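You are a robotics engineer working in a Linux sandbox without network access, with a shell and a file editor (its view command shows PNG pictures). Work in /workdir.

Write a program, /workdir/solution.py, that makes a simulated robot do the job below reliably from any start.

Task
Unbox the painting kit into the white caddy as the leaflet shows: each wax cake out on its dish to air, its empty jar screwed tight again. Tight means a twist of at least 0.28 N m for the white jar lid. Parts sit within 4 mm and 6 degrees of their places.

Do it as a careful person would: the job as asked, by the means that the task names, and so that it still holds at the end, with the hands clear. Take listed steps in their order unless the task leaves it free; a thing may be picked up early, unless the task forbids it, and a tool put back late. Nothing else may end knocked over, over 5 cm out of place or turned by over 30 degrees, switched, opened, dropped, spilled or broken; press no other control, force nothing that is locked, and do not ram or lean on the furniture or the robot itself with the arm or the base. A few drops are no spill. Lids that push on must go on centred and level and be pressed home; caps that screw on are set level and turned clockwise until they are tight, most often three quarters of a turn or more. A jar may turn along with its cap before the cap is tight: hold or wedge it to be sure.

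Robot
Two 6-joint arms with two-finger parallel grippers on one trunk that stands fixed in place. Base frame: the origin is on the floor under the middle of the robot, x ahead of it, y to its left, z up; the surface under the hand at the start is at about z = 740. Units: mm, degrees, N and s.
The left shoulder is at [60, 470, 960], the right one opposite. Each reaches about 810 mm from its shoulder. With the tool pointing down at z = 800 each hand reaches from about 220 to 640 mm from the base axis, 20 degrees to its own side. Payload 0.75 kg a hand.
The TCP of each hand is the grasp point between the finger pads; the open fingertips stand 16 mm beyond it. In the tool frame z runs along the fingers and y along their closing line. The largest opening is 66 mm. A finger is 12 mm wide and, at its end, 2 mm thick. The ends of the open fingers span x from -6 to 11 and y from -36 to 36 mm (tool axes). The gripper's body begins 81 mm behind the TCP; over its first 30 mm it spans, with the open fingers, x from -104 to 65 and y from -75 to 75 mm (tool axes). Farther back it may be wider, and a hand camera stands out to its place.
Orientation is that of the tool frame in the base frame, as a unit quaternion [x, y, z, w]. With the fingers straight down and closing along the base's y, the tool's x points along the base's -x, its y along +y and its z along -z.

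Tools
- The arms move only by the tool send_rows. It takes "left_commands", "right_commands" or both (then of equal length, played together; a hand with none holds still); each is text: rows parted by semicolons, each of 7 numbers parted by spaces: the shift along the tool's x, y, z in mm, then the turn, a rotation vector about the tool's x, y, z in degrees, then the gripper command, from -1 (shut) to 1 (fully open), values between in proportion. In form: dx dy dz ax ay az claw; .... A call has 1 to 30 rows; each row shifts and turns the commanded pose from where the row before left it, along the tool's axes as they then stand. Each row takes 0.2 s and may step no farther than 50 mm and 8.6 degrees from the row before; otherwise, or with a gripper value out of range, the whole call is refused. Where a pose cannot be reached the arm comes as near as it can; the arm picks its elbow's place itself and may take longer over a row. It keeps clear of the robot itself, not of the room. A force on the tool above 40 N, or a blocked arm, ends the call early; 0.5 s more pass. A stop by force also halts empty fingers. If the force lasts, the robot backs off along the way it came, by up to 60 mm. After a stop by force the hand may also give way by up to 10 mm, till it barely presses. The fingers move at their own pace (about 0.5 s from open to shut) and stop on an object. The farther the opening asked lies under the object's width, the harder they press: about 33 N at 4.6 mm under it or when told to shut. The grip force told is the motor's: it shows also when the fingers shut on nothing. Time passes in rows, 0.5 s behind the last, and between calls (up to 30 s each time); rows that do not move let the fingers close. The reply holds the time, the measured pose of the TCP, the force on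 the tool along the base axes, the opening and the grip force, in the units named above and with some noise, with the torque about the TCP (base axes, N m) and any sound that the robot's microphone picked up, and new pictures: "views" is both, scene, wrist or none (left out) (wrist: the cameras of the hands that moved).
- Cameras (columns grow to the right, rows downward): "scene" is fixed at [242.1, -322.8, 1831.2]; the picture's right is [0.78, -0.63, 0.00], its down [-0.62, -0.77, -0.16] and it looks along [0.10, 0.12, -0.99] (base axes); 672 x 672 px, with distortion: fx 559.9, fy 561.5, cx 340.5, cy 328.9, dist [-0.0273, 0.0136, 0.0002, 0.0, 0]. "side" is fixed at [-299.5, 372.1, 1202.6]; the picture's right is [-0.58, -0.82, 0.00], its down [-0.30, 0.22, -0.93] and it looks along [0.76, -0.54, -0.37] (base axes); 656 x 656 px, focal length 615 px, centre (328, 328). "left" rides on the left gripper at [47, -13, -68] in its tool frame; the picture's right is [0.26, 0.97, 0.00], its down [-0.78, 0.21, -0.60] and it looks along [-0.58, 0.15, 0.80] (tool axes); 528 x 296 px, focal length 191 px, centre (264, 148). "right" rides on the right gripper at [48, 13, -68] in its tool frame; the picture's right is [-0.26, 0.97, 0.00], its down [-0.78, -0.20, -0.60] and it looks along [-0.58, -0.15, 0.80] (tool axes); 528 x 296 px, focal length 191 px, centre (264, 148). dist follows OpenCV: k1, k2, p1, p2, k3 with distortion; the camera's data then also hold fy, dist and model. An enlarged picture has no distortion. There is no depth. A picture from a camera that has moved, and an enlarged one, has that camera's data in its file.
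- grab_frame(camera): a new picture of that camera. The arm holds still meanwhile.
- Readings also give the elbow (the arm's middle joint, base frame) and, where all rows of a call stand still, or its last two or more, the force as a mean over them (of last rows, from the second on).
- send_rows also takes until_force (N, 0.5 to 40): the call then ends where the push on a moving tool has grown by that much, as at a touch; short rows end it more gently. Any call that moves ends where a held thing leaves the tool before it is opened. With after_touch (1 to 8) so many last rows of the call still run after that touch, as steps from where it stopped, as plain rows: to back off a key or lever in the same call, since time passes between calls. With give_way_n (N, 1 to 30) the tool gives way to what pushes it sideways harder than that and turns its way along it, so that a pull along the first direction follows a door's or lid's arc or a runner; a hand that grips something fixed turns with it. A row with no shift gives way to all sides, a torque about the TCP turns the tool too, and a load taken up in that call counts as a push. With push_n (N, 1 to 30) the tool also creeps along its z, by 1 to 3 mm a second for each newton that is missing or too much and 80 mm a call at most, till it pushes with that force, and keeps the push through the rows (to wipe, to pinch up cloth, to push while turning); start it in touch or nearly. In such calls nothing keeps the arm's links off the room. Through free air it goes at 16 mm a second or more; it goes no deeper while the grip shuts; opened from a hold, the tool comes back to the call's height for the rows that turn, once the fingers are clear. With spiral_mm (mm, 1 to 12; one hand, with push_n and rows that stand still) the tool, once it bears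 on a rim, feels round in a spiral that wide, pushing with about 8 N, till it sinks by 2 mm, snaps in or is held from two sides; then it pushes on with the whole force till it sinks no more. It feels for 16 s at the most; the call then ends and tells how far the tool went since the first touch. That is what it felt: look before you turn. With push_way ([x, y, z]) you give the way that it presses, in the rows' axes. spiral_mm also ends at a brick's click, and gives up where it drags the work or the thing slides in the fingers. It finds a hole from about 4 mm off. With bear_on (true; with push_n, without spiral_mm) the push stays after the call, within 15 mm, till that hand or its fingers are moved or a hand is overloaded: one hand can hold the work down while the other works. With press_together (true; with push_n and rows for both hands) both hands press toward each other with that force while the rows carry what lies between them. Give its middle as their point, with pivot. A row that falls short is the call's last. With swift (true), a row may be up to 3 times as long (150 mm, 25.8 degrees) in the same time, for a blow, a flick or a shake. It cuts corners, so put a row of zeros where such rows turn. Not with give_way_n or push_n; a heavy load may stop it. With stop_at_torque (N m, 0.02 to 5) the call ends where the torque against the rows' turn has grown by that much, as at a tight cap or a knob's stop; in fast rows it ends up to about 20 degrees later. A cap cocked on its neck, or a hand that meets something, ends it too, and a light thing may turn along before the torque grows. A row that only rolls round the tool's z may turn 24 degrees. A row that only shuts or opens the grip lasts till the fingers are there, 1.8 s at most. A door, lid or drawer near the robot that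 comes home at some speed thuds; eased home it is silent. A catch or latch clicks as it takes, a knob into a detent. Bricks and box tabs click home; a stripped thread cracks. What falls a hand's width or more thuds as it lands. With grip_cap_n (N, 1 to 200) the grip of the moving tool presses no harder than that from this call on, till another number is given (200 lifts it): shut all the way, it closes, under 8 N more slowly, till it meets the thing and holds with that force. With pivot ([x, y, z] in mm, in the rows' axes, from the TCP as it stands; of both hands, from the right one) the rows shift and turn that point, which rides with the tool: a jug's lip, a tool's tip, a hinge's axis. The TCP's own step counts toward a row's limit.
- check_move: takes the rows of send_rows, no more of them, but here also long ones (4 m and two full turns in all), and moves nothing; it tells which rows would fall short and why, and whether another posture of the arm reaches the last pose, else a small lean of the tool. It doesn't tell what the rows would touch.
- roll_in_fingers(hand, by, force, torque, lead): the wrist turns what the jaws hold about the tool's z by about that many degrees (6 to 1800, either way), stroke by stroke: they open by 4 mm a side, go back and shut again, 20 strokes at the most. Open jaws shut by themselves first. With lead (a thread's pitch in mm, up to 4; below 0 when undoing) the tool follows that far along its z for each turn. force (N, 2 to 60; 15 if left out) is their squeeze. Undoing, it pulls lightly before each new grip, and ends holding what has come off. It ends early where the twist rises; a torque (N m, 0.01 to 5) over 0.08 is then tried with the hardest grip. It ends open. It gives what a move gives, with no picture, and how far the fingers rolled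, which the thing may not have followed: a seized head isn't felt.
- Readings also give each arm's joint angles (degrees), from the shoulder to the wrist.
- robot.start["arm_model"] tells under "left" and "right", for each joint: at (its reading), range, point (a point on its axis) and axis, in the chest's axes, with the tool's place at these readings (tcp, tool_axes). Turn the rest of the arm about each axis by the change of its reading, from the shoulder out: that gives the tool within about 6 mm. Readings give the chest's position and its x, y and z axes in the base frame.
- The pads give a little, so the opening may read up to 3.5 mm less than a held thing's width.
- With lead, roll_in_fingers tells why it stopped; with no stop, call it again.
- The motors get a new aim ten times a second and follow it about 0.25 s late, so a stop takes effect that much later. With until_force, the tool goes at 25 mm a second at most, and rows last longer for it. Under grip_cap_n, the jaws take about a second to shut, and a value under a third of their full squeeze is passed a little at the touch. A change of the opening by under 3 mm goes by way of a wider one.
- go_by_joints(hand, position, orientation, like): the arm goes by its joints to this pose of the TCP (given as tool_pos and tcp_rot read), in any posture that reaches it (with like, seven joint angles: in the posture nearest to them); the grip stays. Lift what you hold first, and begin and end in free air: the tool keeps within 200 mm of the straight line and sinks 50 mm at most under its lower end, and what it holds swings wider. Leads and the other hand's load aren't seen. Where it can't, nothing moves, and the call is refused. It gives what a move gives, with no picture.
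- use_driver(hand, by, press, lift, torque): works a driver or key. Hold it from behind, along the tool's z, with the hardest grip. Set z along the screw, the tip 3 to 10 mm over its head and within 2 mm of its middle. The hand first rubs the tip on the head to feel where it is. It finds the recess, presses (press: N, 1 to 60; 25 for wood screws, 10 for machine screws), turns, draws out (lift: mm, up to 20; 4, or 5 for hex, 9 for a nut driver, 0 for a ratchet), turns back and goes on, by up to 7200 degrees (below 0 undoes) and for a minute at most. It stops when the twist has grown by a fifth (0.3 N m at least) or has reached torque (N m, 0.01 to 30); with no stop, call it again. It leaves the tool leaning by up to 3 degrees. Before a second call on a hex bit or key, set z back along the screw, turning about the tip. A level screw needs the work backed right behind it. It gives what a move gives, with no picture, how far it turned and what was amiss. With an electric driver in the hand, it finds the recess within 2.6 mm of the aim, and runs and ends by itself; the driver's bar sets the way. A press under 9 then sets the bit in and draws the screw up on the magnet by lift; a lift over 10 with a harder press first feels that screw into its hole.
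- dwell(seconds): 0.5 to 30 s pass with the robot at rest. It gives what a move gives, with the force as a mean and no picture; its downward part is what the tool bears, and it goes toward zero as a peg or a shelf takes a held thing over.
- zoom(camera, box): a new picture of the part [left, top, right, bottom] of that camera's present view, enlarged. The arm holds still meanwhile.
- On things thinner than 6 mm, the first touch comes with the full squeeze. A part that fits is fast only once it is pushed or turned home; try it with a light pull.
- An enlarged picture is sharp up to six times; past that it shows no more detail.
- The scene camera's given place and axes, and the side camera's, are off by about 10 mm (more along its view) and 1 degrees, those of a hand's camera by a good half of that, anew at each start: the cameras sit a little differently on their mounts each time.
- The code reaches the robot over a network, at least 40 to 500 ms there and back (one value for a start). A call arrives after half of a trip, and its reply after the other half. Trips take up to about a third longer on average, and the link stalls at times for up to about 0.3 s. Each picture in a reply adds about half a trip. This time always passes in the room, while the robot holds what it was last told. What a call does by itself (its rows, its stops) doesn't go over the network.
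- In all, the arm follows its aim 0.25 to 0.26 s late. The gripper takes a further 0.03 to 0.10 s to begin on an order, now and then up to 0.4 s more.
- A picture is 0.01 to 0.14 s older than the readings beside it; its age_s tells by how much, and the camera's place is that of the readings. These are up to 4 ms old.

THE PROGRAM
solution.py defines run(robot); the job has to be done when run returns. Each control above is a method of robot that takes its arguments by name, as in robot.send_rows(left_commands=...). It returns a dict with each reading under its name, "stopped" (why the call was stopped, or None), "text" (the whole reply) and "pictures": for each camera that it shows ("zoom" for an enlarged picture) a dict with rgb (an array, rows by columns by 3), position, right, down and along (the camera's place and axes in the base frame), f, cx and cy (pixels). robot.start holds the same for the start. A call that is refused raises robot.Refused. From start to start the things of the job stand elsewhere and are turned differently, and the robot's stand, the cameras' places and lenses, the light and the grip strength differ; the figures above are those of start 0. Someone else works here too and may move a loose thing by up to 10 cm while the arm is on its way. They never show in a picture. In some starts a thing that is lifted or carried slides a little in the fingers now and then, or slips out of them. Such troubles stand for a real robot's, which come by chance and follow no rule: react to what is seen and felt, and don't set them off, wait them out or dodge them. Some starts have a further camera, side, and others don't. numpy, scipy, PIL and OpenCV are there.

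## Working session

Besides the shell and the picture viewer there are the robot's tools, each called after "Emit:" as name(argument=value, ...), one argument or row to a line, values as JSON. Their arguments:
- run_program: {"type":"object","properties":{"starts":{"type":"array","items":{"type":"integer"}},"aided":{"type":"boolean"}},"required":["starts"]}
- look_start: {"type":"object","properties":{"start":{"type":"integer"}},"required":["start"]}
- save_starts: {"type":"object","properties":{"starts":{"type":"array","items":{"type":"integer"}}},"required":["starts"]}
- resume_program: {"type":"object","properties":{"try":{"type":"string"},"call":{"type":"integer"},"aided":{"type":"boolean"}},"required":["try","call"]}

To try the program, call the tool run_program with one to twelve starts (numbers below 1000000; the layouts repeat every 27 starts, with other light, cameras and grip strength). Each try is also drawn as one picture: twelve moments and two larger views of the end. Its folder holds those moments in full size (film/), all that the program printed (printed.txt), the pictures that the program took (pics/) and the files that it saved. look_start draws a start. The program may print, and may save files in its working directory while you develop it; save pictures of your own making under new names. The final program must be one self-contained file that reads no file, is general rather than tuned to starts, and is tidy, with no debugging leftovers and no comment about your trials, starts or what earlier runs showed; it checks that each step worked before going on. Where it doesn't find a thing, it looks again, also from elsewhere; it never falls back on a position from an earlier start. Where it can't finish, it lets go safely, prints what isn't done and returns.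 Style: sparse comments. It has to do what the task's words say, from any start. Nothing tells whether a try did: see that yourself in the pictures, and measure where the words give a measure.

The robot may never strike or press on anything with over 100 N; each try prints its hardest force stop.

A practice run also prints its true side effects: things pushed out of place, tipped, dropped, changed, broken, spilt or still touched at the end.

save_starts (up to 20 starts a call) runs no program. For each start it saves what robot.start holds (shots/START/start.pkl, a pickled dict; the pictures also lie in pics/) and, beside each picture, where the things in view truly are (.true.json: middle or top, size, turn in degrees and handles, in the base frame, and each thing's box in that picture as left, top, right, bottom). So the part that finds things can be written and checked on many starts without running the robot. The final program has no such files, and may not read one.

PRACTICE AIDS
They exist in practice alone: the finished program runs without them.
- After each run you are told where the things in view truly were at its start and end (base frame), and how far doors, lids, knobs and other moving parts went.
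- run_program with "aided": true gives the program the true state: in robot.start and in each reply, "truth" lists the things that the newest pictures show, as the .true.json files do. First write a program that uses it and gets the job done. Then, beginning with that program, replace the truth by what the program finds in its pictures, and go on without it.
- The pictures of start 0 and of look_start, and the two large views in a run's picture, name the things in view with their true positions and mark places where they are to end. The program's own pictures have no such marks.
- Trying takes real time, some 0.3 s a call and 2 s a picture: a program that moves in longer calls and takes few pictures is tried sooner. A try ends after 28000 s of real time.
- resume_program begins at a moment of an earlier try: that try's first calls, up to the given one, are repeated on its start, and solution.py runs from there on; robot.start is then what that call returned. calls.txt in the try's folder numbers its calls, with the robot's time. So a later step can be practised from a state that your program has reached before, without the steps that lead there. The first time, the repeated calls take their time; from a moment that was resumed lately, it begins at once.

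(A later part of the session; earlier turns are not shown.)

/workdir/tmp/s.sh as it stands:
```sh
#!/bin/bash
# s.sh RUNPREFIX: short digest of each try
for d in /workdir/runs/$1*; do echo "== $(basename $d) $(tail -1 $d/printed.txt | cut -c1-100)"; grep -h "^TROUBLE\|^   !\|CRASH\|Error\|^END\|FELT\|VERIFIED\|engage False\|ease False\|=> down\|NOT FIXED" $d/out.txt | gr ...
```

Emit:
run_program(
  starts=[83,85,81,79,87,88,90,93],
  aided=true,
)

```text
start 83: the program ran to its end; ended at 974 s after 651 calls; force stops 0; side effects: none; picture: runs/033_start83/film.png
truly, at the start (base frame, mm): wax jar middle [321.0, 178.0, 767.0], turned 61.0 degrees; pink wax cake middle [315.0, 275.0, 758.0], turned -90.0 degrees; lilac sorting tray middle [415.0, 168.0, 761.0], turned 90.0 degrees; pink placing pen middle [377.0, -283.0, 778.0], turned 90.0 degrees; pink drill tube middle [545.0, -215.0, 776.0], turned 161.0 degrees; wax jar middle [291.0, 36.0, 763.0], turned -109.0 degrees; blue wax cake middle [320.0, 178.0, 762.0], turned -18.0 degrees; lilac sorting tray middle [492.0, 243.0, 761.0], turned 78.0 degrees; blue placing pen middle [377.0, -393.0, 778.0], turned 90.0 degrees; blue drill tube middle [569.0, -342.0, 767.0], turned -141.0 degrees; guarded tweezers middle [377.0, -337.0, 774.0], turned 90.0 degrees; white jar lid middle [321.0, 178.0, 778.0], turned 61.0 degrees; white jar lid middle [291.0, 36.0, 774.0], turned -109.0 degrees; purple kit carton middle [395.0, 227.0, 759.0], turned -90.0 degrees; white desk caddy middle [420.0, -55.0, 775.0], turned -90.0 degrees; unboxing project board middle [395.0, -55.0, 744.0], turned -90.0 degrees
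truly, at the end (base frame, mm): wax jar middle [359.0, -159.0, 771.0], turned -115.0 degrees; pink wax cake middle [359.0, -17.0, 766.0], turned -180.0 degrees; lilac sorting tray middle [418.0, -118.0, 768.0], turned -90.0 degrees; pink placing pen middle [485.0, -3.0, 817.0], turned -104.0 degrees; pink drill tube middle [486.0, 49.0, 803.0], turned 140.0 degrees; wax jar middle [359.0, 50.0, 771.0], turned 64.0 degrees; blue wax cake middle [360.0, -91.0, 766.0], turned 93.0 degrees; lilac sorting tray middle [419.0, 7.0, 768.0], turned 90.0 degrees; blue placing pen middle [485.0, -107.0, 817.0], turned -143.0 degrees; blue drill tube middle [485.0, -161.0, 803.0], turned 99.0 degrees; guarded tweezers middle [486.0, -54.0, 817.0], turned -91.0 degrees; white jar lid middle [359.0, -159.0, 782.0], turned 177.0 degrees; white jar lid middle [359.0, 50.0, 782.0], turned 64.0 degrees; purple kit carton middle [395.0, 227.0, 759.0], turned -90.0 degrees; upturned carton top middle [395.0, -339.0, 763.0], turned -90.0 degrees; unboxing project board middle [395.0, -55.0, 744.0], turned -90.0 degrees
All parts are in the caddy, and both lids are tight.

start 85: the program ran to its end; ended at 695 s after 445 calls; force stops 0; side effects: none; picture: runs/033_start85/film.png
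truly, at the start (base frame, mm): wax jar middle [385.0, 310.0, 759.0], turned -109.0 degrees; pink wax cake middle [367.0, 223.0, 758.0], turned -91.0 degrees; lilac sorting tray middle [395.0, 215.0, 768.0], turned -136.0 degrees; pink placing pen middle [427.0, -332.0, 778.0], turned 90.0 degrees; pink drill tube middle [526.0, -380.0, 780.0], turned 55.0 degrees; wax jar middle [312.0, -47.0, 763.0], turned -47.0 degrees; blue wax cake middle [365.0, 129.0, 758.0], turned -90.0 degrees; lilac sorting tray middle [530.0, 177.0, 761.0], turned -90.0 degrees; blue placing pen middle [427.0, -443.0, 778.0], turned 90.0 degrees; blue drill tube middle [453.0, -295.0, 780.0], turned -112.0 degrees; guarded tweezers middle [427.0, -387.0, 774.0], turned 90.0 degrees; white jar lid middle [385.0, 313.0, 769.0], turned -109.0 degrees; white jar lid middle [312.0, -47.0, 774.0], turned -48.0 degrees; upturned carton top middle [445.0, -387.0, 763.0], turned -90.0 degrees; purple kit carton middle [445.0, 177.0, 759.0], turned -90.0 degrees; white desk caddy middle [470.0, -105.0, 775.0], turned -90.0 degrees
truly, at the end (base frame, mm): wax jar middle [410.0, 1.0, 771.0], turned 141.0 degrees; pink wax cake middle [408.0, -69.0, 766.0], turned 75.0 degrees; lilac sorting tray middle [470.0, -167.0, 768.0], turned 90.0 degrees; pink placing pen middle [535.0, -53.0, 817.0], turned -125.0 degrees; pink drill tube middle [535.0, -1.0, 803.0], turned 16.0 degrees; wax jar middle [410.0, -210.0, 771.0], turned 120.0 degrees; blue wax cake middle [409.0, -142.0, 766.0], turned 119.0 degrees; lilac sorting tray middle [470.0, -45.0, 771.0], turned -90.0 degrees; blue placing pen middle [535.0, -157.0, 817.0], turned -115.0 degrees; blue drill tube middle [535.0, -211.0, 803.0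], turned -164.0 degrees; guarded tweezers middle [534.0, -105.0, 817.0], turned -90.0 degrees; white jar lid middle [410.0, 1.0, 782.0], turned 141.0 degrees; white jar lid middle [410.0, -210.0, 782.0], turned 120.0 degrees
All parts are in the caddy, and both lids are tight.

start 81: the program ran to its end; ended at 755 s after 499 calls; force stops 0; side effects: none; picture: runs/033_start81/film.png
truly, at the start (base frame, mm): wax jar middle [391.0, 209.0, 767.0], turned -45.0 degrees; pink wax cake middle [365.0, 175.0, 758.0], turned -90.0 degrees; lilac sorting tray middle [423.0, 80.0, 761.0], turned -116.0 degrees; pink placing pen middle [427.0, -382.0, 778.0], turned 90.0 degrees; pink drill tube middle [551.0, -584.0, 767.0], turned 128.0 degrees; wax jar middle [339.0, 264.0, 754.0], turned -142.0 degrees; blue wax cake middle [365.0, 79.0, 758.0], turned -90.0 degrees; lilac sorting tray middle [521.0, 135.0, 761.0], turned -79.0 degrees; blue placing pen middle [427.0, -492.0, 778.0], turned 90.0 degrees; blue drill tube middle [478.0, -346.0, 780.0], turned 7.0 degrees; guarded tweezers middle [427.0, -437.0, 774.0], turned 90.0 degrees; white jar lid middle [391.0, 209.0, 778.0], turned -45.0 degrees; white jar lid middle [339.0, 264.0, 765.0], turned -142.0 degrees; purple kit carton middle [445.0, 127.0, 759.0], turned -90.0 degrees; white desk caddy middle [470.0, -155.0, 775.0], turned -90.0 degrees; unboxing project board middle [445.0, -155.0, 744.0], turned -90.0 degrees
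truly, at the end (base frame, mm): wax jar middle [409.0, -51.0, 771.0], turned 146.0 degrees; pink wax cake middle [409.0, -120.0, 766.0], turned 46.0 degrees; lilac sorting tray middle [468.0, -217.0, 768.0], turned -91.0 degrees; pink placing pen middle [536.0, -103.0, 817.0], turned -119.0 degrees; pink drill tube middle [534.0, -51.0, 803.0], turned -39.0 degrees; wax jar middle [409.0, -260.0, 771.0], turned -77.0 degrees; blue wax cake middle [409.0, -191.0, 766.0], turned 59.0 degrees; lilac sorting tray middle [468.0, -94.0, 768.0], turned 90.0 degrees; blue placing pen middle [535.0, -207.0, 817.0], turned -124.0 degrees; blue drill tube middle [534.0, -260.0, 803.0], turned 35.0 degrees; guarded tweezers middle [535.0, -155.0, 817.0], turned -90.0 degrees; white jar lid middle [409.0, -51.0, 782.0], turned 146.0 degrees; white jar lid middle [409.0, -260.0, 782.0], turned -77.0 degrees
All parts are in the caddy, and both lids are tight.

start 79: the program ran to its end; ended at 844 s after 450 calls; force stops 0; side effects: none; picture: runs/033_start79/film.png
truly, at the start (base frame, mm): wax jar middle [368.0, 75.0, 763.0], turned -72.0 degrees; pink wax cake middle [415.0, 275.0, 758.0], turned -90.0 degrees; lilac sorting tray middle [484.0, 255.0, 761.0], turned -87.0 degrees; pink placing pen middle [477.0, -283.0, 778.0], turned 90.0 degrees; pink drill tube middle [653.0, -413.0, 776.0], turned 157.0 degrees; wax jar middle [589.0, 272.0, 767.0], turned 51.0 degrees; blue wax cake middle [415.0, 179.0, 758.0], turned -90.0 degrees; lilac sorting tray middle [572.0, 169.0, 761.0], turned -40.0 degrees; blue placing pen middle [477.0, -393.0, 778.0], turned 90.0 degrees; blue drill tube middle [598.0, -321.0, 780.0], turned -96.0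 degrees; guarded tweezers middle [477.0, -337.0, 774.0], turned 90.0 degrees; white jar lid middle [368.0, 75.0, 774.0], turned -72.0 degrees; white jar lid middle [589.0, 272.0, 778.0], turned 51.0 degrees; purple kit carton middle [495.0, 227.0, 759.0], turned -90.0 degrees; unboxing project board middle [495.0, -55.0, 744.0], turned -90.0 degrees; white desk caddy middle [520.0, -55.0, 775.0], turned -90.0 degrees
truly, at the end (base frame, mm): wax jar middle [459.0, -159.0, 771.0], turned 143.0 degrees; pink wax cake middle [460.0, -18.0, 766.0], turned 94.0 degrees; lilac sorting tray middle [518.0, 9.0, 768.0], turned 90.0 degrees; pink placing pen middle [585.0, -2.0, 817.0], turned -34.0 degrees; pink drill tube middle [585.0, 51.0, 803.0], turned 130.0 degrees; wax jar middle [459.0, 52.0, 771.0], turned -51.0 degrees; blue wax cake middle [459.0, -89.0, 766.0], turned -42.0 degrees; lilac sorting tray middle [519.0, -116.0, 768.0], turned -90.0 degrees; blue placing pen middle [585.0, -106.0, 817.0], turned -128.0 degrees; blue drill tube middle [585.0, -159.0, 803.0], turned -64.0 degrees; guarded tweezers middle [585.0, -53.0, 817.0], turned -90.0 degrees; white jar lid middle [459.0, -159.0, 782.0], turned 143.0 degrees; white jar lid middle [459.0, 52.0, 782.0], turned -51.0 degrees
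All parts are in the caddy, and both lids are tight.

start 87: the program ran to its end; ended at 696 s after 430 calls; force stops 0; side effects: none; picture: runs/033_start87/film.png
truly, at the start (base frame, mm): wax jar middle [359.0, 73.0, 763.0], turned -63.0 degrees; pink wax cake middle [415.0, 275.0, 758.0], turned -90.0 degrees; lilac sorting tray middle [492.0, 177.0, 761.0], turned -97.0 degrees; pink placing pen middle [477.0, -283.0, 778.0], turned 90.0 degrees; pink drill tube middle [388.0, -307.0, 780.0], turned 90.0 degrees; wax jar middle [533.0, 268.0, 767.0], turned 37.0 degrees; blue wax cake middle [415.0, 179.0, 758.0], turned -90.0 degrees; lilac sorting tray middle [585.0, 185.0, 761.0], turned -178.0 degrees; blue placing pen middle [477.0, -393.0, 778.0], turned 90.0 degrees; blue drill tube middle [686.0, -368.0, 767.0], turned 170.0 degrees; guarded tweezers middle [477.0, -337.0, 774.0], turned 90.0 degrees; white jar lid middle [359.0, 73.0, 774.0], turned -63.0 degrees; white jar lid middle [533.0, 268.0, 778.0], turned 37.0 degrees; upturned carton top middle [495.0, -337.0, 763.0], turned -90.0 degrees; unboxing project board middle [495.0, -55.0, 744.0], turned -90.0 degrees; white desk caddy middle [520.0, -55.0, 775.0], turned -90.0 degrees
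truly, at the end (base frame, mm): wax jar middle [460.0, -161.0, 771.0], turned -9.0 degrees; pink wax cake middle [459.0, -19.0, 766.0], turned 123.0 degrees; lilac sorting tray middle [518.0, 8.0, 768.0], turned -90.0 degrees; pink placing pen middle [584.0, -3.0, 817.0], turned -40.0 degrees; pink drill tube middle [585.0, 50.0, 803.0], turned -40.0 degrees; wax jar middle [460.0, 49.0, 771.0], turned -118.0 degrees; blue wax cake middle [459.0, -91.0, 766.0], turned -5.0 degrees; lilac sorting tray middle [519.0, -117.0, 768.0], turned 90.0 degrees; blue placing pen middle [586.0, -107.0, 817.0], turned -99.0 degrees; blue drill tube middle [585.0, -160.0, 803.0], turned -162.0 degrees; guarded tweezers middle [585.0, -55.0, 817.0], turned -89.0 degrees; white jar lid middle [460.0, -161.0, 782.0], turned -9.0 degrees; white jar lid middle [460.0, 49.0, 782.0], turned -118.0 degrees
All parts are in the caddy, and both lids are tight.

start 88: the program ran to its end; ended at 730 s after 461 calls; force stops 0; side effects: none; picture: runs/033_start88/film.png
truly, at the start (base frame, mm): wax jar middle [348.0, 364.0, 754.0], turned 162.0 degrees; pink wax cake middle [365.0, 275.0, 758.0], turned -90.0 degrees; lilac sorting tray middle [450.0, 227.0, 761.0], turned -90.0 degrees; pink placing pen middle [427.0, -283.0, 778.0], turned 90.0 degrees; pink drill tube middle [600.0, -406.0, 776.0], turned 84.0 degrees; wax jar middle [332.0, 236.0, 767.0], turned 141.0 degrees; blue wax cake middle [365.0, 179.0, 758.0], turned -90.0 degrees; lilac sorting tray middle [531.0, 282.0, 761.0], turned 73.0 degrees; blue placing pen middle [427.0, -393.0, 778.0], turned 90.0 degrees; blue drill tube middle [405.0, -496.0, 752.0], turned 178.0 degrees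; guarded tweezers middle [427.0, -337.0, 774.0], turned 90.0 degrees; white jar lid middle [348.0, 364.0, 765.0], turned 162.0 degrees; white jar lid middle [332.0, 236.0, 778.0], turned 141.0 degrees; purple kit carton middle [445.0, 227.0, 759.0], turned -90.0 degrees; unboxing project board middle [445.0, -55.0, 744.0], turned -90.0 degrees; white desk caddy middle [470.0, -55.0, 775.0], turned -90.0 degrees
truly, at the end (base frame, mm): wax jar middle [409.0, 51.0, 771.0], turned 48.0 degrees; pink wax cake middle [409.0, -19.0, 766.0], turned 9.0 degrees; lilac sorting tray middle [469.0, -117.0, 768.0], turned 90.0 degrees; pink placing pen middle [536.0, -3.0, 817.0], turned -111.0 degrees; pink drill tube middle [534.0, 49.0, 803.0], turned 179.0 degrees; wax jar middle [409.0, -161.0, 771.0], turned -75.0 degrees; blue wax cake middle [409.0, -91.0, 766.0], turned 47.0 degrees; lilac sorting tray middle [469.0, 6.0, 768.0], turned -90.0 degrees; blue placing pen middle [535.0, -108.0, 817.0], turned -118.0 degrees; blue drill tube middle [535.0, -160.0, 803.0], turned -102.0 degrees; guarded tweezers middle [534.0, -55.0, 817.0], turned -91.0 degrees; white jar lid middle [409.0, 51.0, 782.0], turned 48.0 degrees; white jar lid middle [409.0, -161.0, 782.0], turned -75.0 degrees
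All parts are in the caddy, and both lids are tight.

start 90: the program ran to its end; ended at 799 s after 422 calls; force stops 0; side effects: none; picture: runs/033_start90/film.png
truly, at the start (base frame, mm): wax jar middle [335.0, 183.0, 773.0], turned -135.0 degrees; pink wax cake middle [317.0, 274.0, 758.0], turned -90.0 degrees; lilac sorting tray middle [369.0, 275.0, 761.0], turned -77.0 degrees; pink placing pen middle [377.0, -282.0, 778.0], turned 90.0 degrees; pink drill tube middle [585.0, -315.0, 767.0], turned 41.0 degrees; wax jar middle [575.0, 247.0, 758.0], turned -71.0 degrees; blue wax cake middle [307.0, 181.0, 758.0], turned -91.0 degrees; lilac sorting tray middle [480.0, 227.0, 761.0], turned -90.0 degrees; blue placing pen middle [377.0, -392.0, 778.0], turned 90.0 degrees; blue drill tube middle [569.0, -429.0, 767.0], turned 149.0 degrees; guarded tweezers middle [377.0, -337.0, 774.0], turned 90.0 degrees; white jar lid middle [346.0, 181.0, 775.0], turned -135.0 degrees; white jar lid middle [577.0, 247.0, 769.0], turned -71.0 degrees; purple kit carton middle [395.0, 227.0, 759.0], turned -90.0 degrees; white desk caddy middle [420.0, -55.0, 775.0], turned -90.0 degrees; unboxing project board middle [395.0, -55.0, 744.0], turned -90.0 degrees
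truly, at the end (base frame, mm): wax jar middle [359.0, 49.0, 771.0], turned -136.0 degrees; pink wax cake middle [357.0, -17.0, 766.0], turned -28.0 degrees; lilac sorting tray middle [420.0, -116.0, 768.0], turned 90.0 degrees; pink placing pen middle [485.0, -2.0, 817.0], turned -110.0 degrees; pink drill tube middle [485.0, 49.0, 803.0], turned 89.0 degrees; wax jar middle [359.0, -159.0, 771.0], turned -120.0 degrees; blue wax cake middle [359.0, -91.0, 766.0], turned -154.0 degrees; lilac sorting tray middle [418.0, 8.0, 768.0], turned 90.0 degrees; blue placing pen middle [485.0, -107.0, 817.0], turned -129.0 degrees; blue drill tube middle [485.0, -160.0, 803.0], turned 50.0 degrees; guarded tweezers middle [485.0, -54.0, 817.0], turned -90.0 degrees; white jar lid middle [359.0, 49.0, 782.0], turned -136.0 degrees; white jar lid middle [359.0, -159.0, 782.0], turned -120.0 degrees; purple kit carton middle [395.0, 227.0, 759.0], turned -90.0 degrees; upturned carton top middle [395.0, -338.0, 763.0], turned -90.0 degrees; unboxing project board middle [395.0, -55.0, 744.0], turned -90.0 degrees
All parts are in the caddy, and both lids are tight.

start 93: the program ran to its end; ended at 898 s after 497 calls; force stops 0; side effects: none; picture: runs/033_start93/film.png
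truly, at the start (base frame, mm): wax jar middle [667.0, 142.0, 760.0], turned 176.0 degrees; pink wax cake middle [414.0, 228.0, 758.0], turned -86.0 degrees; lilac sorting tray middle [500.0, 177.0, 761.0], turned -90.0 degrees; pink placing pen middle [477.0, -332.0, 778.0], turned 90.0 degrees; pink drill tube middle [390.0, -201.0, 776.0], turned 119.0 degrees; wax jar middle [419.0, 189.0, 773.0], turned -176.0 degrees; blue wax cake middle [415.0, 129.0, 758.0], turned -90.0 degrees; lilac sorting tray middle [580.0, 177.0, 761.0], turned -90.0 degrees; blue placing pen middle [477.0, -442.0, 778.0], turned 90.0 degrees; blue drill tube middle [388.0, -397.0, 780.0], turned -176.0 degrees; guarded tweezers middle [477.0, -387.0, 774.0], turned 90.0 degrees; white jar lid middle [671.0, 142.0, 770.0], turned 176.0 degrees; white jar lid middle [422.0, 179.0, 775.0], turned -176.0 degrees; purple kit carton middle [495.0, 177.0, 759.0], turned -90.0 degrees; unboxing project board middle [495.0, -105.0, 744.0], turned -90.0 degrees; white desk caddy middle [520.0, -105.0, 775.0], turned -90.0 degrees
truly, at the end (base frame, mm): wax jar middle [458.0, -210.0, 771.0], turned -118.0 degrees; pink wax cake middle [460.0, -69.0, 766.0], turned -44.0 degrees; lilac sorting tray middle [518.0, -168.0, 768.0], turned 90.0 degrees; pink placing pen middle [585.0, -52.0, 817.0], turned -108.0 degrees; pink drill tube middle [585.0, 1.0, 803.0], turned -143.0 degrees; wax jar middle [459.0, 1.0, 771.0], turned -132.0 degrees; blue wax cake middle [460.0, -141.0, 766.0], turned 73.0 degrees; lilac sorting tray middle [520.0, -42.0, 768.0], turned -90.0 degrees; blue placing pen middle [584.0, -157.0, 817.0], turned -106.0 degrees; blue drill tube middle [584.0, -210.0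, 803.0], turned -80.0 degrees; guarded tweezers middle [584.0, -105.0, 817.0], turned -90.0 degrees; white jar lid middle [458.0, -210.0, 782.0], turned -118.0 degrees; white jar lid middle [459.0, 1.0, 782.0], turned -132.0 degrees
All parts are in the caddy, and both lids are tight.
```

```bash
cd /workdir; ls runs/033_start85; tmp/s.sh 033 | head -60; grep -n "TRANSFER.*tray" runs/033_start85/out.txt | cut -c1-200
```

```text
calls.txt
film
film.png
keep.pkl
log.pkl
out.txt
pics
printed.txt
solution.py
== 033_start79 All parts are in the caddy, and both lids are tight.
TROUBLE 42 Trouble the blue wax cake is not to be seen
TROUBLE 214 Replan the lilac tray is not where it was thought to be
  => down [0.27 0.04 0.28]
  => down [0.63 0.01 0.06]
END 839.9 450 []
== 033_start81 All parts are in the caddy, and both lids are tight.
  => down [1.72 0.19 0.03]
  => down [0.58 0.23 0.04]
  => down [1.55 0.55 0.21]
  => down [0.86 0.25 0.47]
END 754.0 498 []
== 033_start83 All parts are in the caddy, and both lids are tight.
  => down [0.47 0.07 0.02]
   ! 159 send_rows ["right hand out of reach, approached as far as the arm can: row 2 (row 2: the arm can't ta
TROUBLE 161 Trouble the right arm was stopped on its way
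  => down [206.6    3.98   0.36]
  => down [0.74 0.12 0.26]
  ease False (43.7, 1.5) (-0.5 2.1 50.9 F0) (-0.9 -0.3 44.5 F1) (-0.1 -1.8 42.3 F2) (0.5 -0.9 39.9 F1) (0.4 -1
END 972.2 649 []
== 033_start85 All parts are in the caddy, and both lids are tight.
  => down [0.57 0.   0.51]
  ease False (43.7, 1.5) (-0.9 -0.1 47.1 F0) (-1.0 -0.1 44.4 F2) (1.4 -0.0 44.4 F1) (1.2 -0.1 42.6 F1) (-0.6 0
  ease False (43.7, 0.9) (-0.4 -2.0 50.6 F0) (-0.1 -0.6 46.5 F2) (-0.3 -0.7 43.8 F1) (-0.4 -0.9 42.4 F5) (1.7 
  ease False (43.7, 0.9) (-0.2 0.2 50.4 F0) (-0.3 0.2 45.9 F3) (-0.4 0.1 44.3 F2) (-0.6 -0.1 42.4 F3) (-0.3 -0
  FELT 13 [ -3.04  -1.71 -44.18   0.52  -0.5   -0.85] [ 1.2  2.4 -1.4]
END 693.0 444 []
== 033_start87 All parts are in the caddy, and both lids are tight.
  => down [0.76 0.19 0.15]
END 694.4 428 []
== 033_start88 All parts are in the caddy, and both lids are tight.
TROUBLE 129 Replan the jar is not where it was thought to be
TROUBLE 207 Replan the lilac tray is not where it was thought to be
TROUBLE 212 Replan the lilac tray is not where it was thought to be
  => down [0.17 0.17 0.09]
  => down [ 0.61  0.06 90.03]
END 728.5 460 []
== 033_start90 All parts are in the caddy, and both lids are tight.
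  => down [0.81 0.01 0.28]
END 793.6 421 []
== 033_start93 All parts are in the caddy, and both lids are tight.
  => down [0.84 0.07 0.02]
  => down [1.58 0.03 0.04]
  => down [1.1  0.23 0.16]
  ease False (4.7, 0.8) (0.2 1.1 12.4 F0) (-0.4 0.7 8.2 F2) (-0.0 -1.1 4.7 F2) (-0.0 -1.2 4.6 F4) (-0.0 -1.2 4
  FELT 12 [-1.34 -0.39 -4.69  1.66 -0.75  0.32] [ 2.6  0.7 -1. ]
  => down [1.09 0.24 0.05]
  ease False (43.7, 1.5) (-0.9 0.1 48.1 F0) (-0.7 -0.0 46.4 F2) (-0.6 -0.2 44.2 F2) (0.7 -0.3 41.4 F2) (0.8 -0
VERIFIED 446 449 blue pen True
END 893.8 495 []
33:TRANSFER 31 t 66.3 real 176 lilac tray left 33 30 [-75.28 319.71 768.31] -> [-137.  -30.  757.]  1+1 q [ 51.  41.  90. -29.  70. -71.] [ 61.  60.  53.  22.  43. 141.]
178:TRANSFER 214 t 374.3 real 690 lilac tray left -24 -25 [ 60.04 281.91 761.49] -> [ -1.  62. 768.] final 3+5 q [ 24.  44.  82.  32.  49. -82.] [ 47.  60.  48.  22.  55. -49.]
195:TRANSFER 240 t 411.0 real 742 lilac tray right 0 0 [-137.11  -30.37  757.05] -> [ -1. -62. 768.] final 0+0 q [ 54.  33. 101.  -3.  48. -39.] [ 39.  42.  80.  -3.  60. -54.]
```

```bash
cd /workdir; sed -n 178,228p runs/033_start85/out.txt | cut -c1-260; grep "lilac tray \[" runs/033_start85/out.txt | tail -10 | cut -c1-200
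```

```text
TRANSFER 214 t 374.3 real 690 lilac tray left -24 -25 [ 60.04 281.91 761.49] -> [ -1.  62. 768.] final 3+5 q [ 24.  44.  82.  32.  49. -82.] [ 47.  60.  48.  22.  55. -49.]
  look 216 left  [-0.34  0.32 -0.35  0.1  -0.   -0.15] F [-4.2  2.3  1.9]
  seek lilac tray q 0.84 shown 0.81 tint 1.00 [ 59.58 282.64 761.57] tilt 0.7 err [-0.42  0.64  0.57] true tilt 0 yaw -90.0 
  settle [ 0.98 -1.2   0.99] -> [ 0.6   0.1   1.51  0.08 -0.17  0.12] 0.5 in 1 F [-0.2  1.1  1.5]
  settle [ 0.59 -0.23  0.32] -> [ 0.59 -0.23  0.32  0.02 -0.27 -0.09] 0.3 in 0 F [-0.1  0.4  2.4]
  look 220 left  [-0.3   0.03 -0.17  0.03 -0.01 -0.04] F [-0.1  0.4  2.4]
  settle [0.1  0.11 0.59] -> [ 0.1   0.11  0.59 -0.08 -0.42 -0.53] 0.6 in 0 F [-0.1  0.4  2.4]
  grip 221 (0, 20) 2.0 F [0.4 0.2 1.1]
  look 224 left  [-0.28  0.19  0.21  0.   -0.05 -0.03] F [-6.   6.5  1. ]
  hold q 0.43 shown 0.51 d [ 0.42 -0.13  0.78  0.28 -0.15 -0.31] w 2.0 [ -2.08  60.94 795.23] tilt 0.5 err [-0.08  1.94  0.23] true tilt 0 yaw -90.0
  look 226 left  [ 0.18  0.13 -0.25  0.02 -0.04 -0.06] F [-3.4  3.4  1. ]
  hold q 0.51 shown 0.51 d [ 0.14 -0.01  0.16  0.08 -0.05 -0.08] w 2.0 [ -2.14  62.98 777.54] tilt 0.4 err [-0.14  1.98 -0.46] true tilt 0 yaw -90.0
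  ease True (4.7, 0.8) (-1.4 0.9 9.5 F0) (-0.6 0.8 6.6 F2) (-0.1 0.5 6.7 F1) (1.3 -1.2 6.3 F2) (-0.4 0.2 4.6 F2) (-0.2 -0.1 4.2 F3) (0.4 -0.5 4.3 F4) (0.6 -0.7 4.2 F4) (1.0 -1.1 4.2 F4) (0.6 -0.8 2.5 F4) (0.4 -0.9 1.6 F8) (0.5 -0.7 1.7 F8)
  grip 238 (14.4,) 14.0 F [ 4.2 -3.7  5.4]
  look 240 left  [-0.13  0.08  0.11 -0.01  0.01  0.07] F [ 0.5 -1.8 -3.6]
  seek lilac tray q 0.62 shown 0.75 tint 1.00 [  0.75  63.05 768.4 ] tilt 0.2 err [ 0.75  3.05 -2.6 ] true tilt 3 yaw -90.0 
  => placed [2.06 0.4  2.41]
TRANSFER 240 t 411.0 real 742 lilac tray right 0 0 [-137.11  -30.37  757.05] -> [ -1. -62. 768.] final 0+0 q [ 54.  33. 101.  -3.  48. -39.] [ 39.  42.  80.  -3.  60. -54.]
  look 243 right  [-0.22 -0.19  0.39  0.06 -0.06  0.08] F [-2.9 -3.7  0.6]
  seek lilac tray q 0.92 shown 0.67 tint 1.00 [-137.44  -30.55  757.38] tilt 0.3 err [-0.44 -0.55  0.38] true tilt 0 yaw 90.0 
  settle [-0.61 -1.4  -0.33] -> [-0.4  -1.1   0.08 -0.25  0.01 -0.15] 0.9 in 1 F [-0.3  0.   0.3]
  settle [-0.27 -1.21 -1.37] -> [-0.27 -1.21 -1.37 -0.53  0.13 -0.07] 0.7 in 0 F [1.  1.5 2.1]
  look 247 right  [-0.03 -0.15 -0.13  0.01  0.01  0.09] F [1.  1.5 2.1]
  settle [-0.64 -1.1  -1.16] -> [-0.63 -0.36  0.03  0.3  -0.16 -0.04] 0.6 in 2 F [-2.4 -2.5  1.4]
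  grip 250 (0, 20) 2.0 F [-1.  -2.   0.8]
  look 253 right  [-0.33  0.09 -0.13 -0.04  0.04  0.04] F [-4.5 -3.8  0.4]
  hold q 0.72 shown 0.45 d [ 0.05  0.08  0.33 -0.12 -0.05  0.15] w 2.0 [ -2.23 -60.94 796.77] tilt 0.3 err [-0.23  0.06 -0.23] true tilt 0 yaw 90.0
  look 255 right  [ 0.16  0.01  0.18 -0.02 -0.01 -0.05] F [0.5 1.5 0.9]
  hold q 0.72 shown 0.45 d [ 0.01  0.03  0.09 -0.04 -0.    0.01] w 2.0 [ -0.98 -61.87 780.67] tilt 0.2 err [ 0.02  0.13 -0.33] true tilt 0 yaw 90.0
  ease True (4.7, 0.8) (-0.2 0.1 12.2 F0) (-0.6 -0.8 7.8 F2) (-0.1 -0.8 5.7 F2) (0.2 -0.5 5.2 F2) (-0.2 -1.0 1.7 F1) (0.9 -0.1 1.0 F1) (0.7 -0.2 0.0 F2)
  grip 262 (14.4,) 14.0 F [-0.2 -0.3  1. ]
  look 264 right  [-0.03 -0.07  0.31 -0.02 -0.01  0.08] F [ 1.3  0.3 -3.5]
  seek lilac tray q 0.92 shown 0.68 tint 1.00 [ -0.62 -61.92 768.19] tilt 0.1 err [-0.62  0.08  0.19] true tilt 0 yaw 90.0 
  => placed [0.39 0.19 0.34]
SURVEY 272 t 449.9 C [ 470. -105.    0.] []
     pink wax cake [-61.67  36.18 765.94] tilt 0.2 err [ 0.33  0.18 -0.06] true tilt 0 yaw 75.0 placed 
     blue wax cake [-60.8  -37.14 766.  ] tilt 0.1 err [ 0.2  -0.14 -0.  ] true tilt 0 yaw 119.0 placed 
     jar [ -60.26 -104.88  772.2 ] tilt 0.3 err [   0.74 -210.87   -0.3 ] true tilt 0 yaw 140.0 placed 
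     jar [-61.11 105.97 772.24] tilt 0.2 err [-0.11 -0.03 -0.26] true tilt 0 yaw 140.0 placed 
     lilac tray [ -0.62  60.29 768.62] tilt 0.8 err [-0.62  0.29 -2.38] true tilt 3 yaw -90.0 placed 
     lilac tray [ -0.22 -61.76 768.21] tilt 0.1 err [-0.22  0.24  0.21] true tilt 0 yaw 90.0 placed 
     pink tube [  56.03 -274.91  779.99] tilt 0.0 err [ 0.03  0.09 -0.01] true tilt 0 yaw 55.0  
     blue tube [ -16.93 -189.92  779.99] tilt 0.0 err [ 0.07  0.08 -0.01] true tilt 0 yaw -112.0  
     pink pen [ -43.35 -227.73  777.4 ] tilt 90.0 err [-0.35 -0.73 -0.6 ] true tilt 90 yaw 90.0  
     blue pen [ -43.35 -337.78  777.4 ] tilt 90.0 err [-0.35  0.22 -0.6 ] true tilt 90 yaw 90.0  
     tweezers [ -43.15 -282.36  773.5 ] tilt 90.0 err [-0.15 -0.36 -0.5 ] true tilt 90 yaw 90.0  
TRANSFER 272 t 449.9 real 804 pink tube right 52 52 [  56.03 -274.91  779.99] -> [ 65. 105. 803.] final 0+1 q [-6. 54. 69. 42. 89. 47.] [37. 51. 69. 62. 31. 93.]
  look 274 right  [-0.19  0.08 -0.36 -0.05 -0.1  -0.08] F [-6.8  1.3  1.4]
  seek pink tube q 0.87 shown 1.00 tint 1.00 [  55.93 -275.16  779.83] tilt 0.0 err [-0.07 -0.16 -0.17] true tilt 0 yaw 55.0 
  settle [-0.95  1.51 -0.79] -> [-1.18 -0.76 -0.43 -0.11  0.05 -0.02] 1.1 in 3 F [ 0.9 -0.4  1.2]
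  settle [0.96 0.46 0.86] -> [ 0.96  0.46  0.86  0.34  0.07 -0.31] 0.6 in 0 F [-0.1  0.1  1.5]
     lilac tray [ 60.04 281.91 761.49] tilt 0.7 err [ 0.04 -0.09  0.49] true tilt 0 yaw -90.0  
     lilac tray [-137.11  -30.37  757.05] tilt 0.2 err [-0.11 -0.37  0.05] true tilt 0 yaw 90.0  
     lilac tray [ -0.62  60.29 768.62] tilt 0.8 err [-0.62  0.29 -2.38] true tilt 3 yaw -90.0 placed 
     lilac tray [ -0.22 -61.76 768.21] tilt 0.1 err [-0.22  0.24  0.21] true tilt 0 yaw 90.0 placed 
     lilac tray [ -0.6   60.2  768.75] tilt 0.9 err [-0.6   0.2  -2.25] true tilt 3 yaw -90.0 placed 
     lilac tray [ -0.21 -61.76 768.25] tilt 0.2 err [-0.21  0.24  0.25] true tilt 0 yaw 90.0 placed 
     lilac tray [ -0.56  60.29 768.88] tilt 1.1 err [-0.56  0.29 -2.12] true tilt 3 yaw -90.0 placed 
     lilac tray [ -0.19 -61.65 768.27] tilt 0.2 err [-0.19  0.35  0.27] true tilt 0 yaw 90.0 placed 
     lilac tray [ -0.52  60.29 769.  ] tilt 1.2 err [-0.52  0.29 -2.  ] true tilt 3 yaw -90.0 placed 
     lilac tray [ -0.17 -61.7  768.31] tilt 0.2 err [-0.17  0.3   0.31] true tilt 0 yaw 90.0 placed 
```

```bash
cd /workdir; cat src/h_detect.py; sed -n 1,118p src/g_things.py
```

```text
# ---------------------------------------------------------------- finding the parts in a picture

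def without_spin(thing, R, cov):
    if not thing.period:
        keep = np.eye(3) - np.outer(R[:, 2], R[:, 2])
        cov[3:, 3:] = keep @ cov[3:, 3:] @ keep + 1e-3 * np.eye(3)
    return cov


def spread_of(thing, R, shift, height, lean, turn):
    """Covariance of a nudge of a part's pose."""
    return without_spin(thing, R, np.diag(vec(shift, shift, height, lean, lean, turn) ** 2))


def over_ring(view, colour, points):
    """Which points are seen against one of the caddy's rings of this colour."""
    eye, points = view.caddy.inv()(view.pose.p), view.caddy.inv()(points)
    over = np.zeros(len(points), bool)
    for centre, radius in [(p, r) for c, p, r in RINGS if c == colour]:
        behind = eye + (points - eye) * ((centre[2] - eye[2]) / np.minimum(points[:, 2:] - eye[2], -1e-3))
        over |= np.abs(np.linalg.norm(behind - centre, axis=1) - radius - 2.6) < 2.0 + 1.5 / view.scale(view.caddy(centre))
    return over


class Sighting:
    """A part's pose as fitted to a view, from a start and a prior; quality is near 1 for a perfect match."""

    def __init__(self, thing, view, around, start, cov, reach, level=False, prior=None):
        prior = prior or start
        scale = view.scale(start.p)
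        first = float(np.clip(reach * scale, 3, 16))
        pose, around = start, around.near(start.p, thing.half + 110)
        for reaches in ((first, 0.7 * first + 0.6, 0.4 * first + 1), (0.25 * first + 1.5, 2)):
            e = thing.outline(pose.inv()(view.pose.p))
            sight = ~around.hides(pose(e.p), view.pose.p, 1.2) & ~over_ring(view, thing.colour, pose(e.p))
            fit = fit_edges(lambda x: [(view, e.moved(prior.nudged(x)), None, sight)], pose.minus(prior), cov, reaches, np.zeros(6))
            pose = prior.nudged(fit.x)
        core = pose(thing.core)
        uv = view.project(core)
        shown = view.open_at(uv) & ~around.hides(core, view.pose.p, 1.2)
        self.tint = view.tint(thing, uv)[shown].mean() if shown.any() else 0.0
        self.shown = fit.seen.mean()
        weight = np.where(fit.tags == ROUGH, 0.35, 1.0)
        self.share = weight @ fit.found / (weight @ (0.1 + 0.9 * fit.seen) + 1.5)
        self.quality = self.share * min(0.2 + 1.3 * self.tint, 1.0)
        self.evidence = weight @ (1.3 * fit.found - 0.3 * fit.seen)
        self.start, self.pose, self.cov, self.level = start, pose, fit.cov, level


class Finder:
    """Looks for parts in one view, round a point of interest."""

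    def __init__(self, view, site, point):
        self.view, self.around, self.floors = view, site.solids(), site.solids()
        self.rack, known_edges = RACK_TOP.moved(site.poses["right carton"]), site.edges(view)
        blur = max(1.2 * view.scale(point), 1.0)
        level = log_colours(view.img, blur, 10)
        self.slopes = [cv2.Sobel(level, -1, dx, 1 - dx, scale=blur * 0.31) for dx in (1, 0)]
        self.mask = (view.hidden > 0.5).astype(np.uint8)
        for a, b in zip(*(view.project(known_edges.p + s * known_edges.t).round().astype(int).tolist() for s in (-3.5, 3.5))):
            cv2.line(self.mask, a, b, 1, int(2 * blur) + 1)
        self.sharp = sum(np.einsum("ijk,ijk->ij", s, s) for s in self.slopes) > 0.14 ** 2

    def add(self, thing):
        """Takes a part as found, so that its outline is not mistaken for another."""
        body = thing.body()
        self.around = self.around + body
        if isinstance(thing, Tray):
            self.floors, body = self.floors + body[:int(thing.level)], body[1:]
        for k in range(len(body.half)):
            hull = cv2.convexHull(self.view.project(body[k:k + 1].skin(8)).round().clip(-5000, 5000).astype(np.int32))
            cv2.fillConvexPoly(self.mask, hull, 1)
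            cv2.polylines(self.mask, [hull], True, 1, 5)

    def resting(self, thing, xy, R):
        points = np.c_[np.atleast_2d(xy)[:, :2], np.zeros(len(np.atleast_2d(xy)))]
        points[:, 2] = (self.floors + self.rack[:int(thing.long)]).top(points, 4) + thing.depth(R)
        return points

    def candidates(self, thing, places, count):
        """The resting poses at these places whose outlines match best."""
        view, found = self.view, []
        tint = np.where(view.hidden > 0.5, np.float32(0.45), view.tint(thing))
        size = int(40 * view.scale(places.mean(0))) + 1
        busy = cv2.blur((self.sharp & (self.mask == 0)).astype(np.float32), (size, size))
        near = cv2.dilate(tint * (1 - self.mask), np.ones((size // 2 + 1,) * 2))
        uv = view.project(self.resting(thing, places, next(thing.stances())[0]))
        places = places[view.inside(uv) & (view.sample(uv, near) > 0.7) & (view.sample(uv, busy) > 0.05)]
        cells = places[:, :2] // (0.1 * (view.pose.p[2] - BOARD) + 15)
        for cell in np.unique(cells, axis=0):
            floor = self.resting(thing, places[(cells == cell).all(1)], np.eye(3)) - Z * thing.half
            for R, level in thing.stances():
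                points = floor + Z * thing.depth(R)
                colour = view.sample(view.project(points[:, None] + thing.core @ R.T), tint).mean(1)
                points, colour = points[colour > 0.45], colour[colour > 0.45]
                if len(points):
                    score = self.outline_match(thing, points, R) * np.minimum(colour + 0.2, 1)
                    found += [(score[k], Pose(points[k], R), level) for k in np.argsort(-score)[:2] if score[k] > 0.2]
        best = []
        for _, pose, level in sorted(found, key=lambda f: -f[0]):
            rivals = [b for b, _ in best if norm(b.p - pose.p) < 25]
            if len(rivals) < 3 and all(angle(b.R[:, 2], pose.R[:, 2]) > 15 or norm(b.p - pose.p) > 8 for b in rivals):
                best.append((pose, level))
                if len(best) == count:
                    break
        return best

    def outline_match(self, thing, points, R):
        view, middle = self.view, Pose(points.mean(0), R)
        e = thing.outline(middle.inv()(view.pose.p))[::2]
        _, t, n = image_normals(view, e.moved(middle))
        uv = view.project(points[:, None] + e.p @ R.T)
        gx, gy = (view.sample(uv, s) for s in self.slopes)
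        step, sideways = (gx * d[:, :1] + gy * d[:, 1:] for d in (n, t))
        size = np.linalg.norm(e.step, axis=1)
        strength = np.where(size > 0, (step * unit(e.step)).sum(2), np.linalg.norm(step, axis=2)) - 0.7 * np.linalg.norm(sideways, axis=2)
        match = np.clip(strength / np.maximum(0.45 * size, 0.2), 0, 1)
        return np.where(view.sample(uv, self.mask) > 0, 0.25, match).mean(1)

    def sight(self, thing, pose, level, reach=4.0):
        """The best fit near a resting pose: level if that will do, else leaning."""
        view, around = self.view, self.around
        first = Sighting(thing, view, around, pose, spread_of(thing, pose.R, 6, 0.3, 0.3, 10), reach, level)
        if level and not 0.2 < first.quality < 0.8:
            return first
        starts = [first.pose] + [first.pose.nudged(np.r_[0, 0, 4, 17 * flat(a)]) for a in range(0, 360, 60) if level and thing.leans[0] == 0]
        loose = max((Sighting(thing, view, around, s, spread_of(thing, s.R, 8, 5, 12, 12), reach) for s in starts), key=lambda s: s.quality)
        loose.quality -= 0.1
        leans = loose.quality > first.quality + 0.05 and thing.askew(loose.pose)
        return self.seat(thing, loose) if leans or not level else first

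    def seat(self, thing, sighting):
        """Slides a leaning part along the line of sight till it rests on something."""
        ray, skin = unit(sighting.pose.p - self.view.pose.p), sighting.pose(thing.solids.skin(6))
        around, slides = self.around.near(sighting.pose.p, thing.half + 60), np.arange(-12, 12.1, 0.5)
        doubt = np.sqrt(ray @ sighting.cov[:3, :3] @ ray)
        gaps = vec(*[around.distance(skin + s * ray).min() for s in slides])
        sighting.pose = sighting.pose.shifted(ray * slides[((slides / doubt) ** 2 + np.minimum((gaps / 1.5) ** 2, 9)).argmin()])
        return sighting

    def is_propped(self, thing, pose):
        """Whether a leaning part touches something on the side that would fall."""
        skin = pose(thing.solids.skin(4))
        low = unit((skin[skin[:, 2].argmin()] - pose.p) * (1, 1, 0))
        return self.around.distance(skin[(skin - pose.p) @ low < 2]).min(initial=NEVER) < 2.0

    def overlap(self, thing, pose):
        return -self.around.distance(pose(thing.solids.skin(4))).min()

    def find(self, thing, places, count=4):
        """Sightings of a part at distinct places, the best first."""
        best, found, skin = [], [self.sight(thing, *c) for c in self.candidates(thing, places, count)], thing.solids.skin(4)
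        for s in found:
            s.quality -= min(0.8 * (self.around.distance(s.pose(skin)) < -1.1).mean(), 0.25)
        for s in sorted(found, key=lambda s: -s.quality):
            if all(norm(s.pose.p - b.pose.p) > 25 for b in best):
                best.append(s)
        return best

    def search(self, thing, places):
        """As find, over a wide area; long parts are first looked for on their rack."""
        found = self.find(thing, places[self.rack.top(places) > 0], 6) if thing.long else []
        return found if found and found[0].quality > 0.6 else self.find(thing, places, 10)


# ---------------------------------------------------------------- the parts of the kit
# A part's frame starts in its middle, with z up as the part is to stand in the caddy.

BACKGROUND = vec(195, 188, 172)
BEADS = {"pink": vec(125, 45, 70), "blue": vec(40, 48, 80)}
SMOKE, STEEL = vec(135, 130, 118), vec(110, 110, 105)
PLASTIC_HUE = {"pink": (26.0, 15.0), "blue": (113.0, 20.0)}
TWEEZERS_SHAPE = ((-60, 2.1, 1.2), (-38, 4.1, 2.5), (-25, 5, 2.5), (10, 5, 2.2), (57, 4.5, 1.5))


def flanks(radii, low, high, eye, inner, outer, count):
    """The two outlines of a cone or cylinder that stands along z."""
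    half = np.degrees(np.arccos(min(radii[0] / max(norm(eye[:2]), 1e-6), 1)))
    normals = [flat(heading(eye) + s * half) for s in (1, -1)]
    e = join([segment(n * radii[0] + Z * low, n * radii[1] + Z * high, n, inner, outer, count) for n in normals])
    return e if half > 20 else e[:0]


def rounded(e, eye, radius):
    """Moves points from a square edge to where it shows once it is rounded."""
    graze = unit(np.cross(e.t, eye - e.p))
    graze *= np.sign((graze * e.n).sum(1, keepdims=True))
    e.p = e.p + radius * (np.where(e.tag[:, None] == CREASE, e.n, graze) - np.sqrt(2) * e.n)
    return e


def rim(radius, z, way, eye, inner, outer, count, bevel=0.4, crease=False):
    """What shows of the edge round a cylinder's top (way 1) or bottom (way -1)."""
    e = circle(Z * z, radius, inner, outer, count)
    flank, face = (unit(eye - e.p) * e.n).sum(1) > 0.1, (eye[2] - z) * way > 0
    e.n = unit(e.n + way * Z)
    e.step[flank & face], e.tag[flank & face] = 0, CREASE
    return rounded(e[(flank != face) | (flank & face & crease)], eye, bevel)


def rough(e):
    e.tag[:] = ROUGH
    return e


def filling(radius, heights):
    return np.array([flat(a) * radius + Z * z for z in heights for a in (0, 90, 180, 270)])


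class Grip:
    """The tool's pose on a part: leaning by tilt, its fingertips so far beyond a point that lies between them."""

    def __init__(self, point, tilt, beyond, width, cost=0.0, turn=0.0):
        R = about_z(turn) @ about_y(tilt) @ DOWN
        self.pose, self.width, self.cost, self.tilt = Pose(point - R @ (PAD_X, 0, TIP - beyond), R), width, cost, abs(tilt)


def either_way(*tilts):
    return sorted({s * t for t in tilts for s in (1, -1)}, key=abs)


def down_to(drop, tilt):
    """How far leaning fingertips reach when their lower corner is to be so far under a point."""
    return (drop - 5 * abs(np.sin(np.radians(tilt)))) / np.cos(np.radians(tilt))


class Thing:
    period, yaw, squeeze, fall = 0.0, 0.0, 30, 0.3
    leans, props, lying, long = (0.0,), (), (), False
    hue, tolerance, least = 0.0, 15.0, 0.17

    def __init__(self, colour=None):
        self.colour, self.name = colour, " ".join(filter(None, (colour, self.noun)))
        self.pose, self.level, self.placed, self.surprises, self.doubted = None, True, False, 0, False

    def tint(self, red, blue, light, shade):
        """How much each pixel looks like this part, if shadows may darken it by shade."""
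        off = np.abs(wrap(np.degrees(np.arctan2(blue + 0.03, red)) - self.hue))
        return np.clip(2 - off / self.tolerance, 0, 1) * np.clip(np.hypot(red, blue + 0.03) / self.least * 2 - 1, 0, 1)

    def body(self, pose=None):
        return self.solids.moved(pose or self.pose)

    def goals(self, site):
        return [site.poses["caddy"] * Pose(mouth + Z * (self.half - self.sink), about_z(self.yaw)) for mouth in self.mouths]

    def stances(self):
        """Orientations in which it can rest, each with whether that is on a level surface."""
        for lean in self.leans + self.props:
            span = self.period if lean % 180 == 0 else 360.0
            sweep = np.radians(span) * self.solids.half.max() * (abs(np.sin(np.radians(lean))) if lean % 180 else 1)
            for turn in np.linspace(0, span, int(max(sweep, 2 * span / 360 * self.half * np.pi * (lean == 90)) / 4.2) + 1, endpoint=False):
                yield about_z(turn) @ about_y(lean), lean in self.leans

    def askew(self, pose):
        return min(abs(angle(pose.R[:, 2], Z) - lean) for lean in self.leans) > 5

    def depth(self, R):
        """How far its lowest point lies under its middle."""
        s, down = self.solids, -R[2]
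        reach = np.abs(down @ s.axes) * s.half
        reach[s.is_round, :2] = (np.hypot(*reach[s.is_round, :2].T) / 2)[:, None]
        return float((s.centre @ down + reach.sum(1)).max())


class Cake(Thing):
    noun, half, sink, play, squeeze, fall = "wax cake", 5.0, 4.0, 1.5, 5, 2.4
    grips = [Grip(Z * 2.5, t, down_to(4.8, t), 29, (t / 22) ** 2) for t in (0, 12, -12, 24, -24, 34)]
    solids, core = cylinder(14.5, -5, 5), np.vstack([filling(12, (2,)), filling(9, (0,)) @ about_z(45)])

    def __init__(self, colour):
        super().__init__(colour)
        self.hue, self.mouths = {"pink": 5.0, "blue": 137.0}[colour], [DISH[colour]]

    def outline(self, eye):
        c = WAX[self.colour]
        up = np.sign(eye[2])
        return join([flanks((14.5, 14.5), -4, 4, eye, c, HUE, 2), rim(14.5, 5 * up, up, eye, c, HUE, 36, 1.0, True),
                     rough(rim(14.4, -5 * up, -up, eye, 0.6 * c, BACKGROUND, 28, 1.0))])
```

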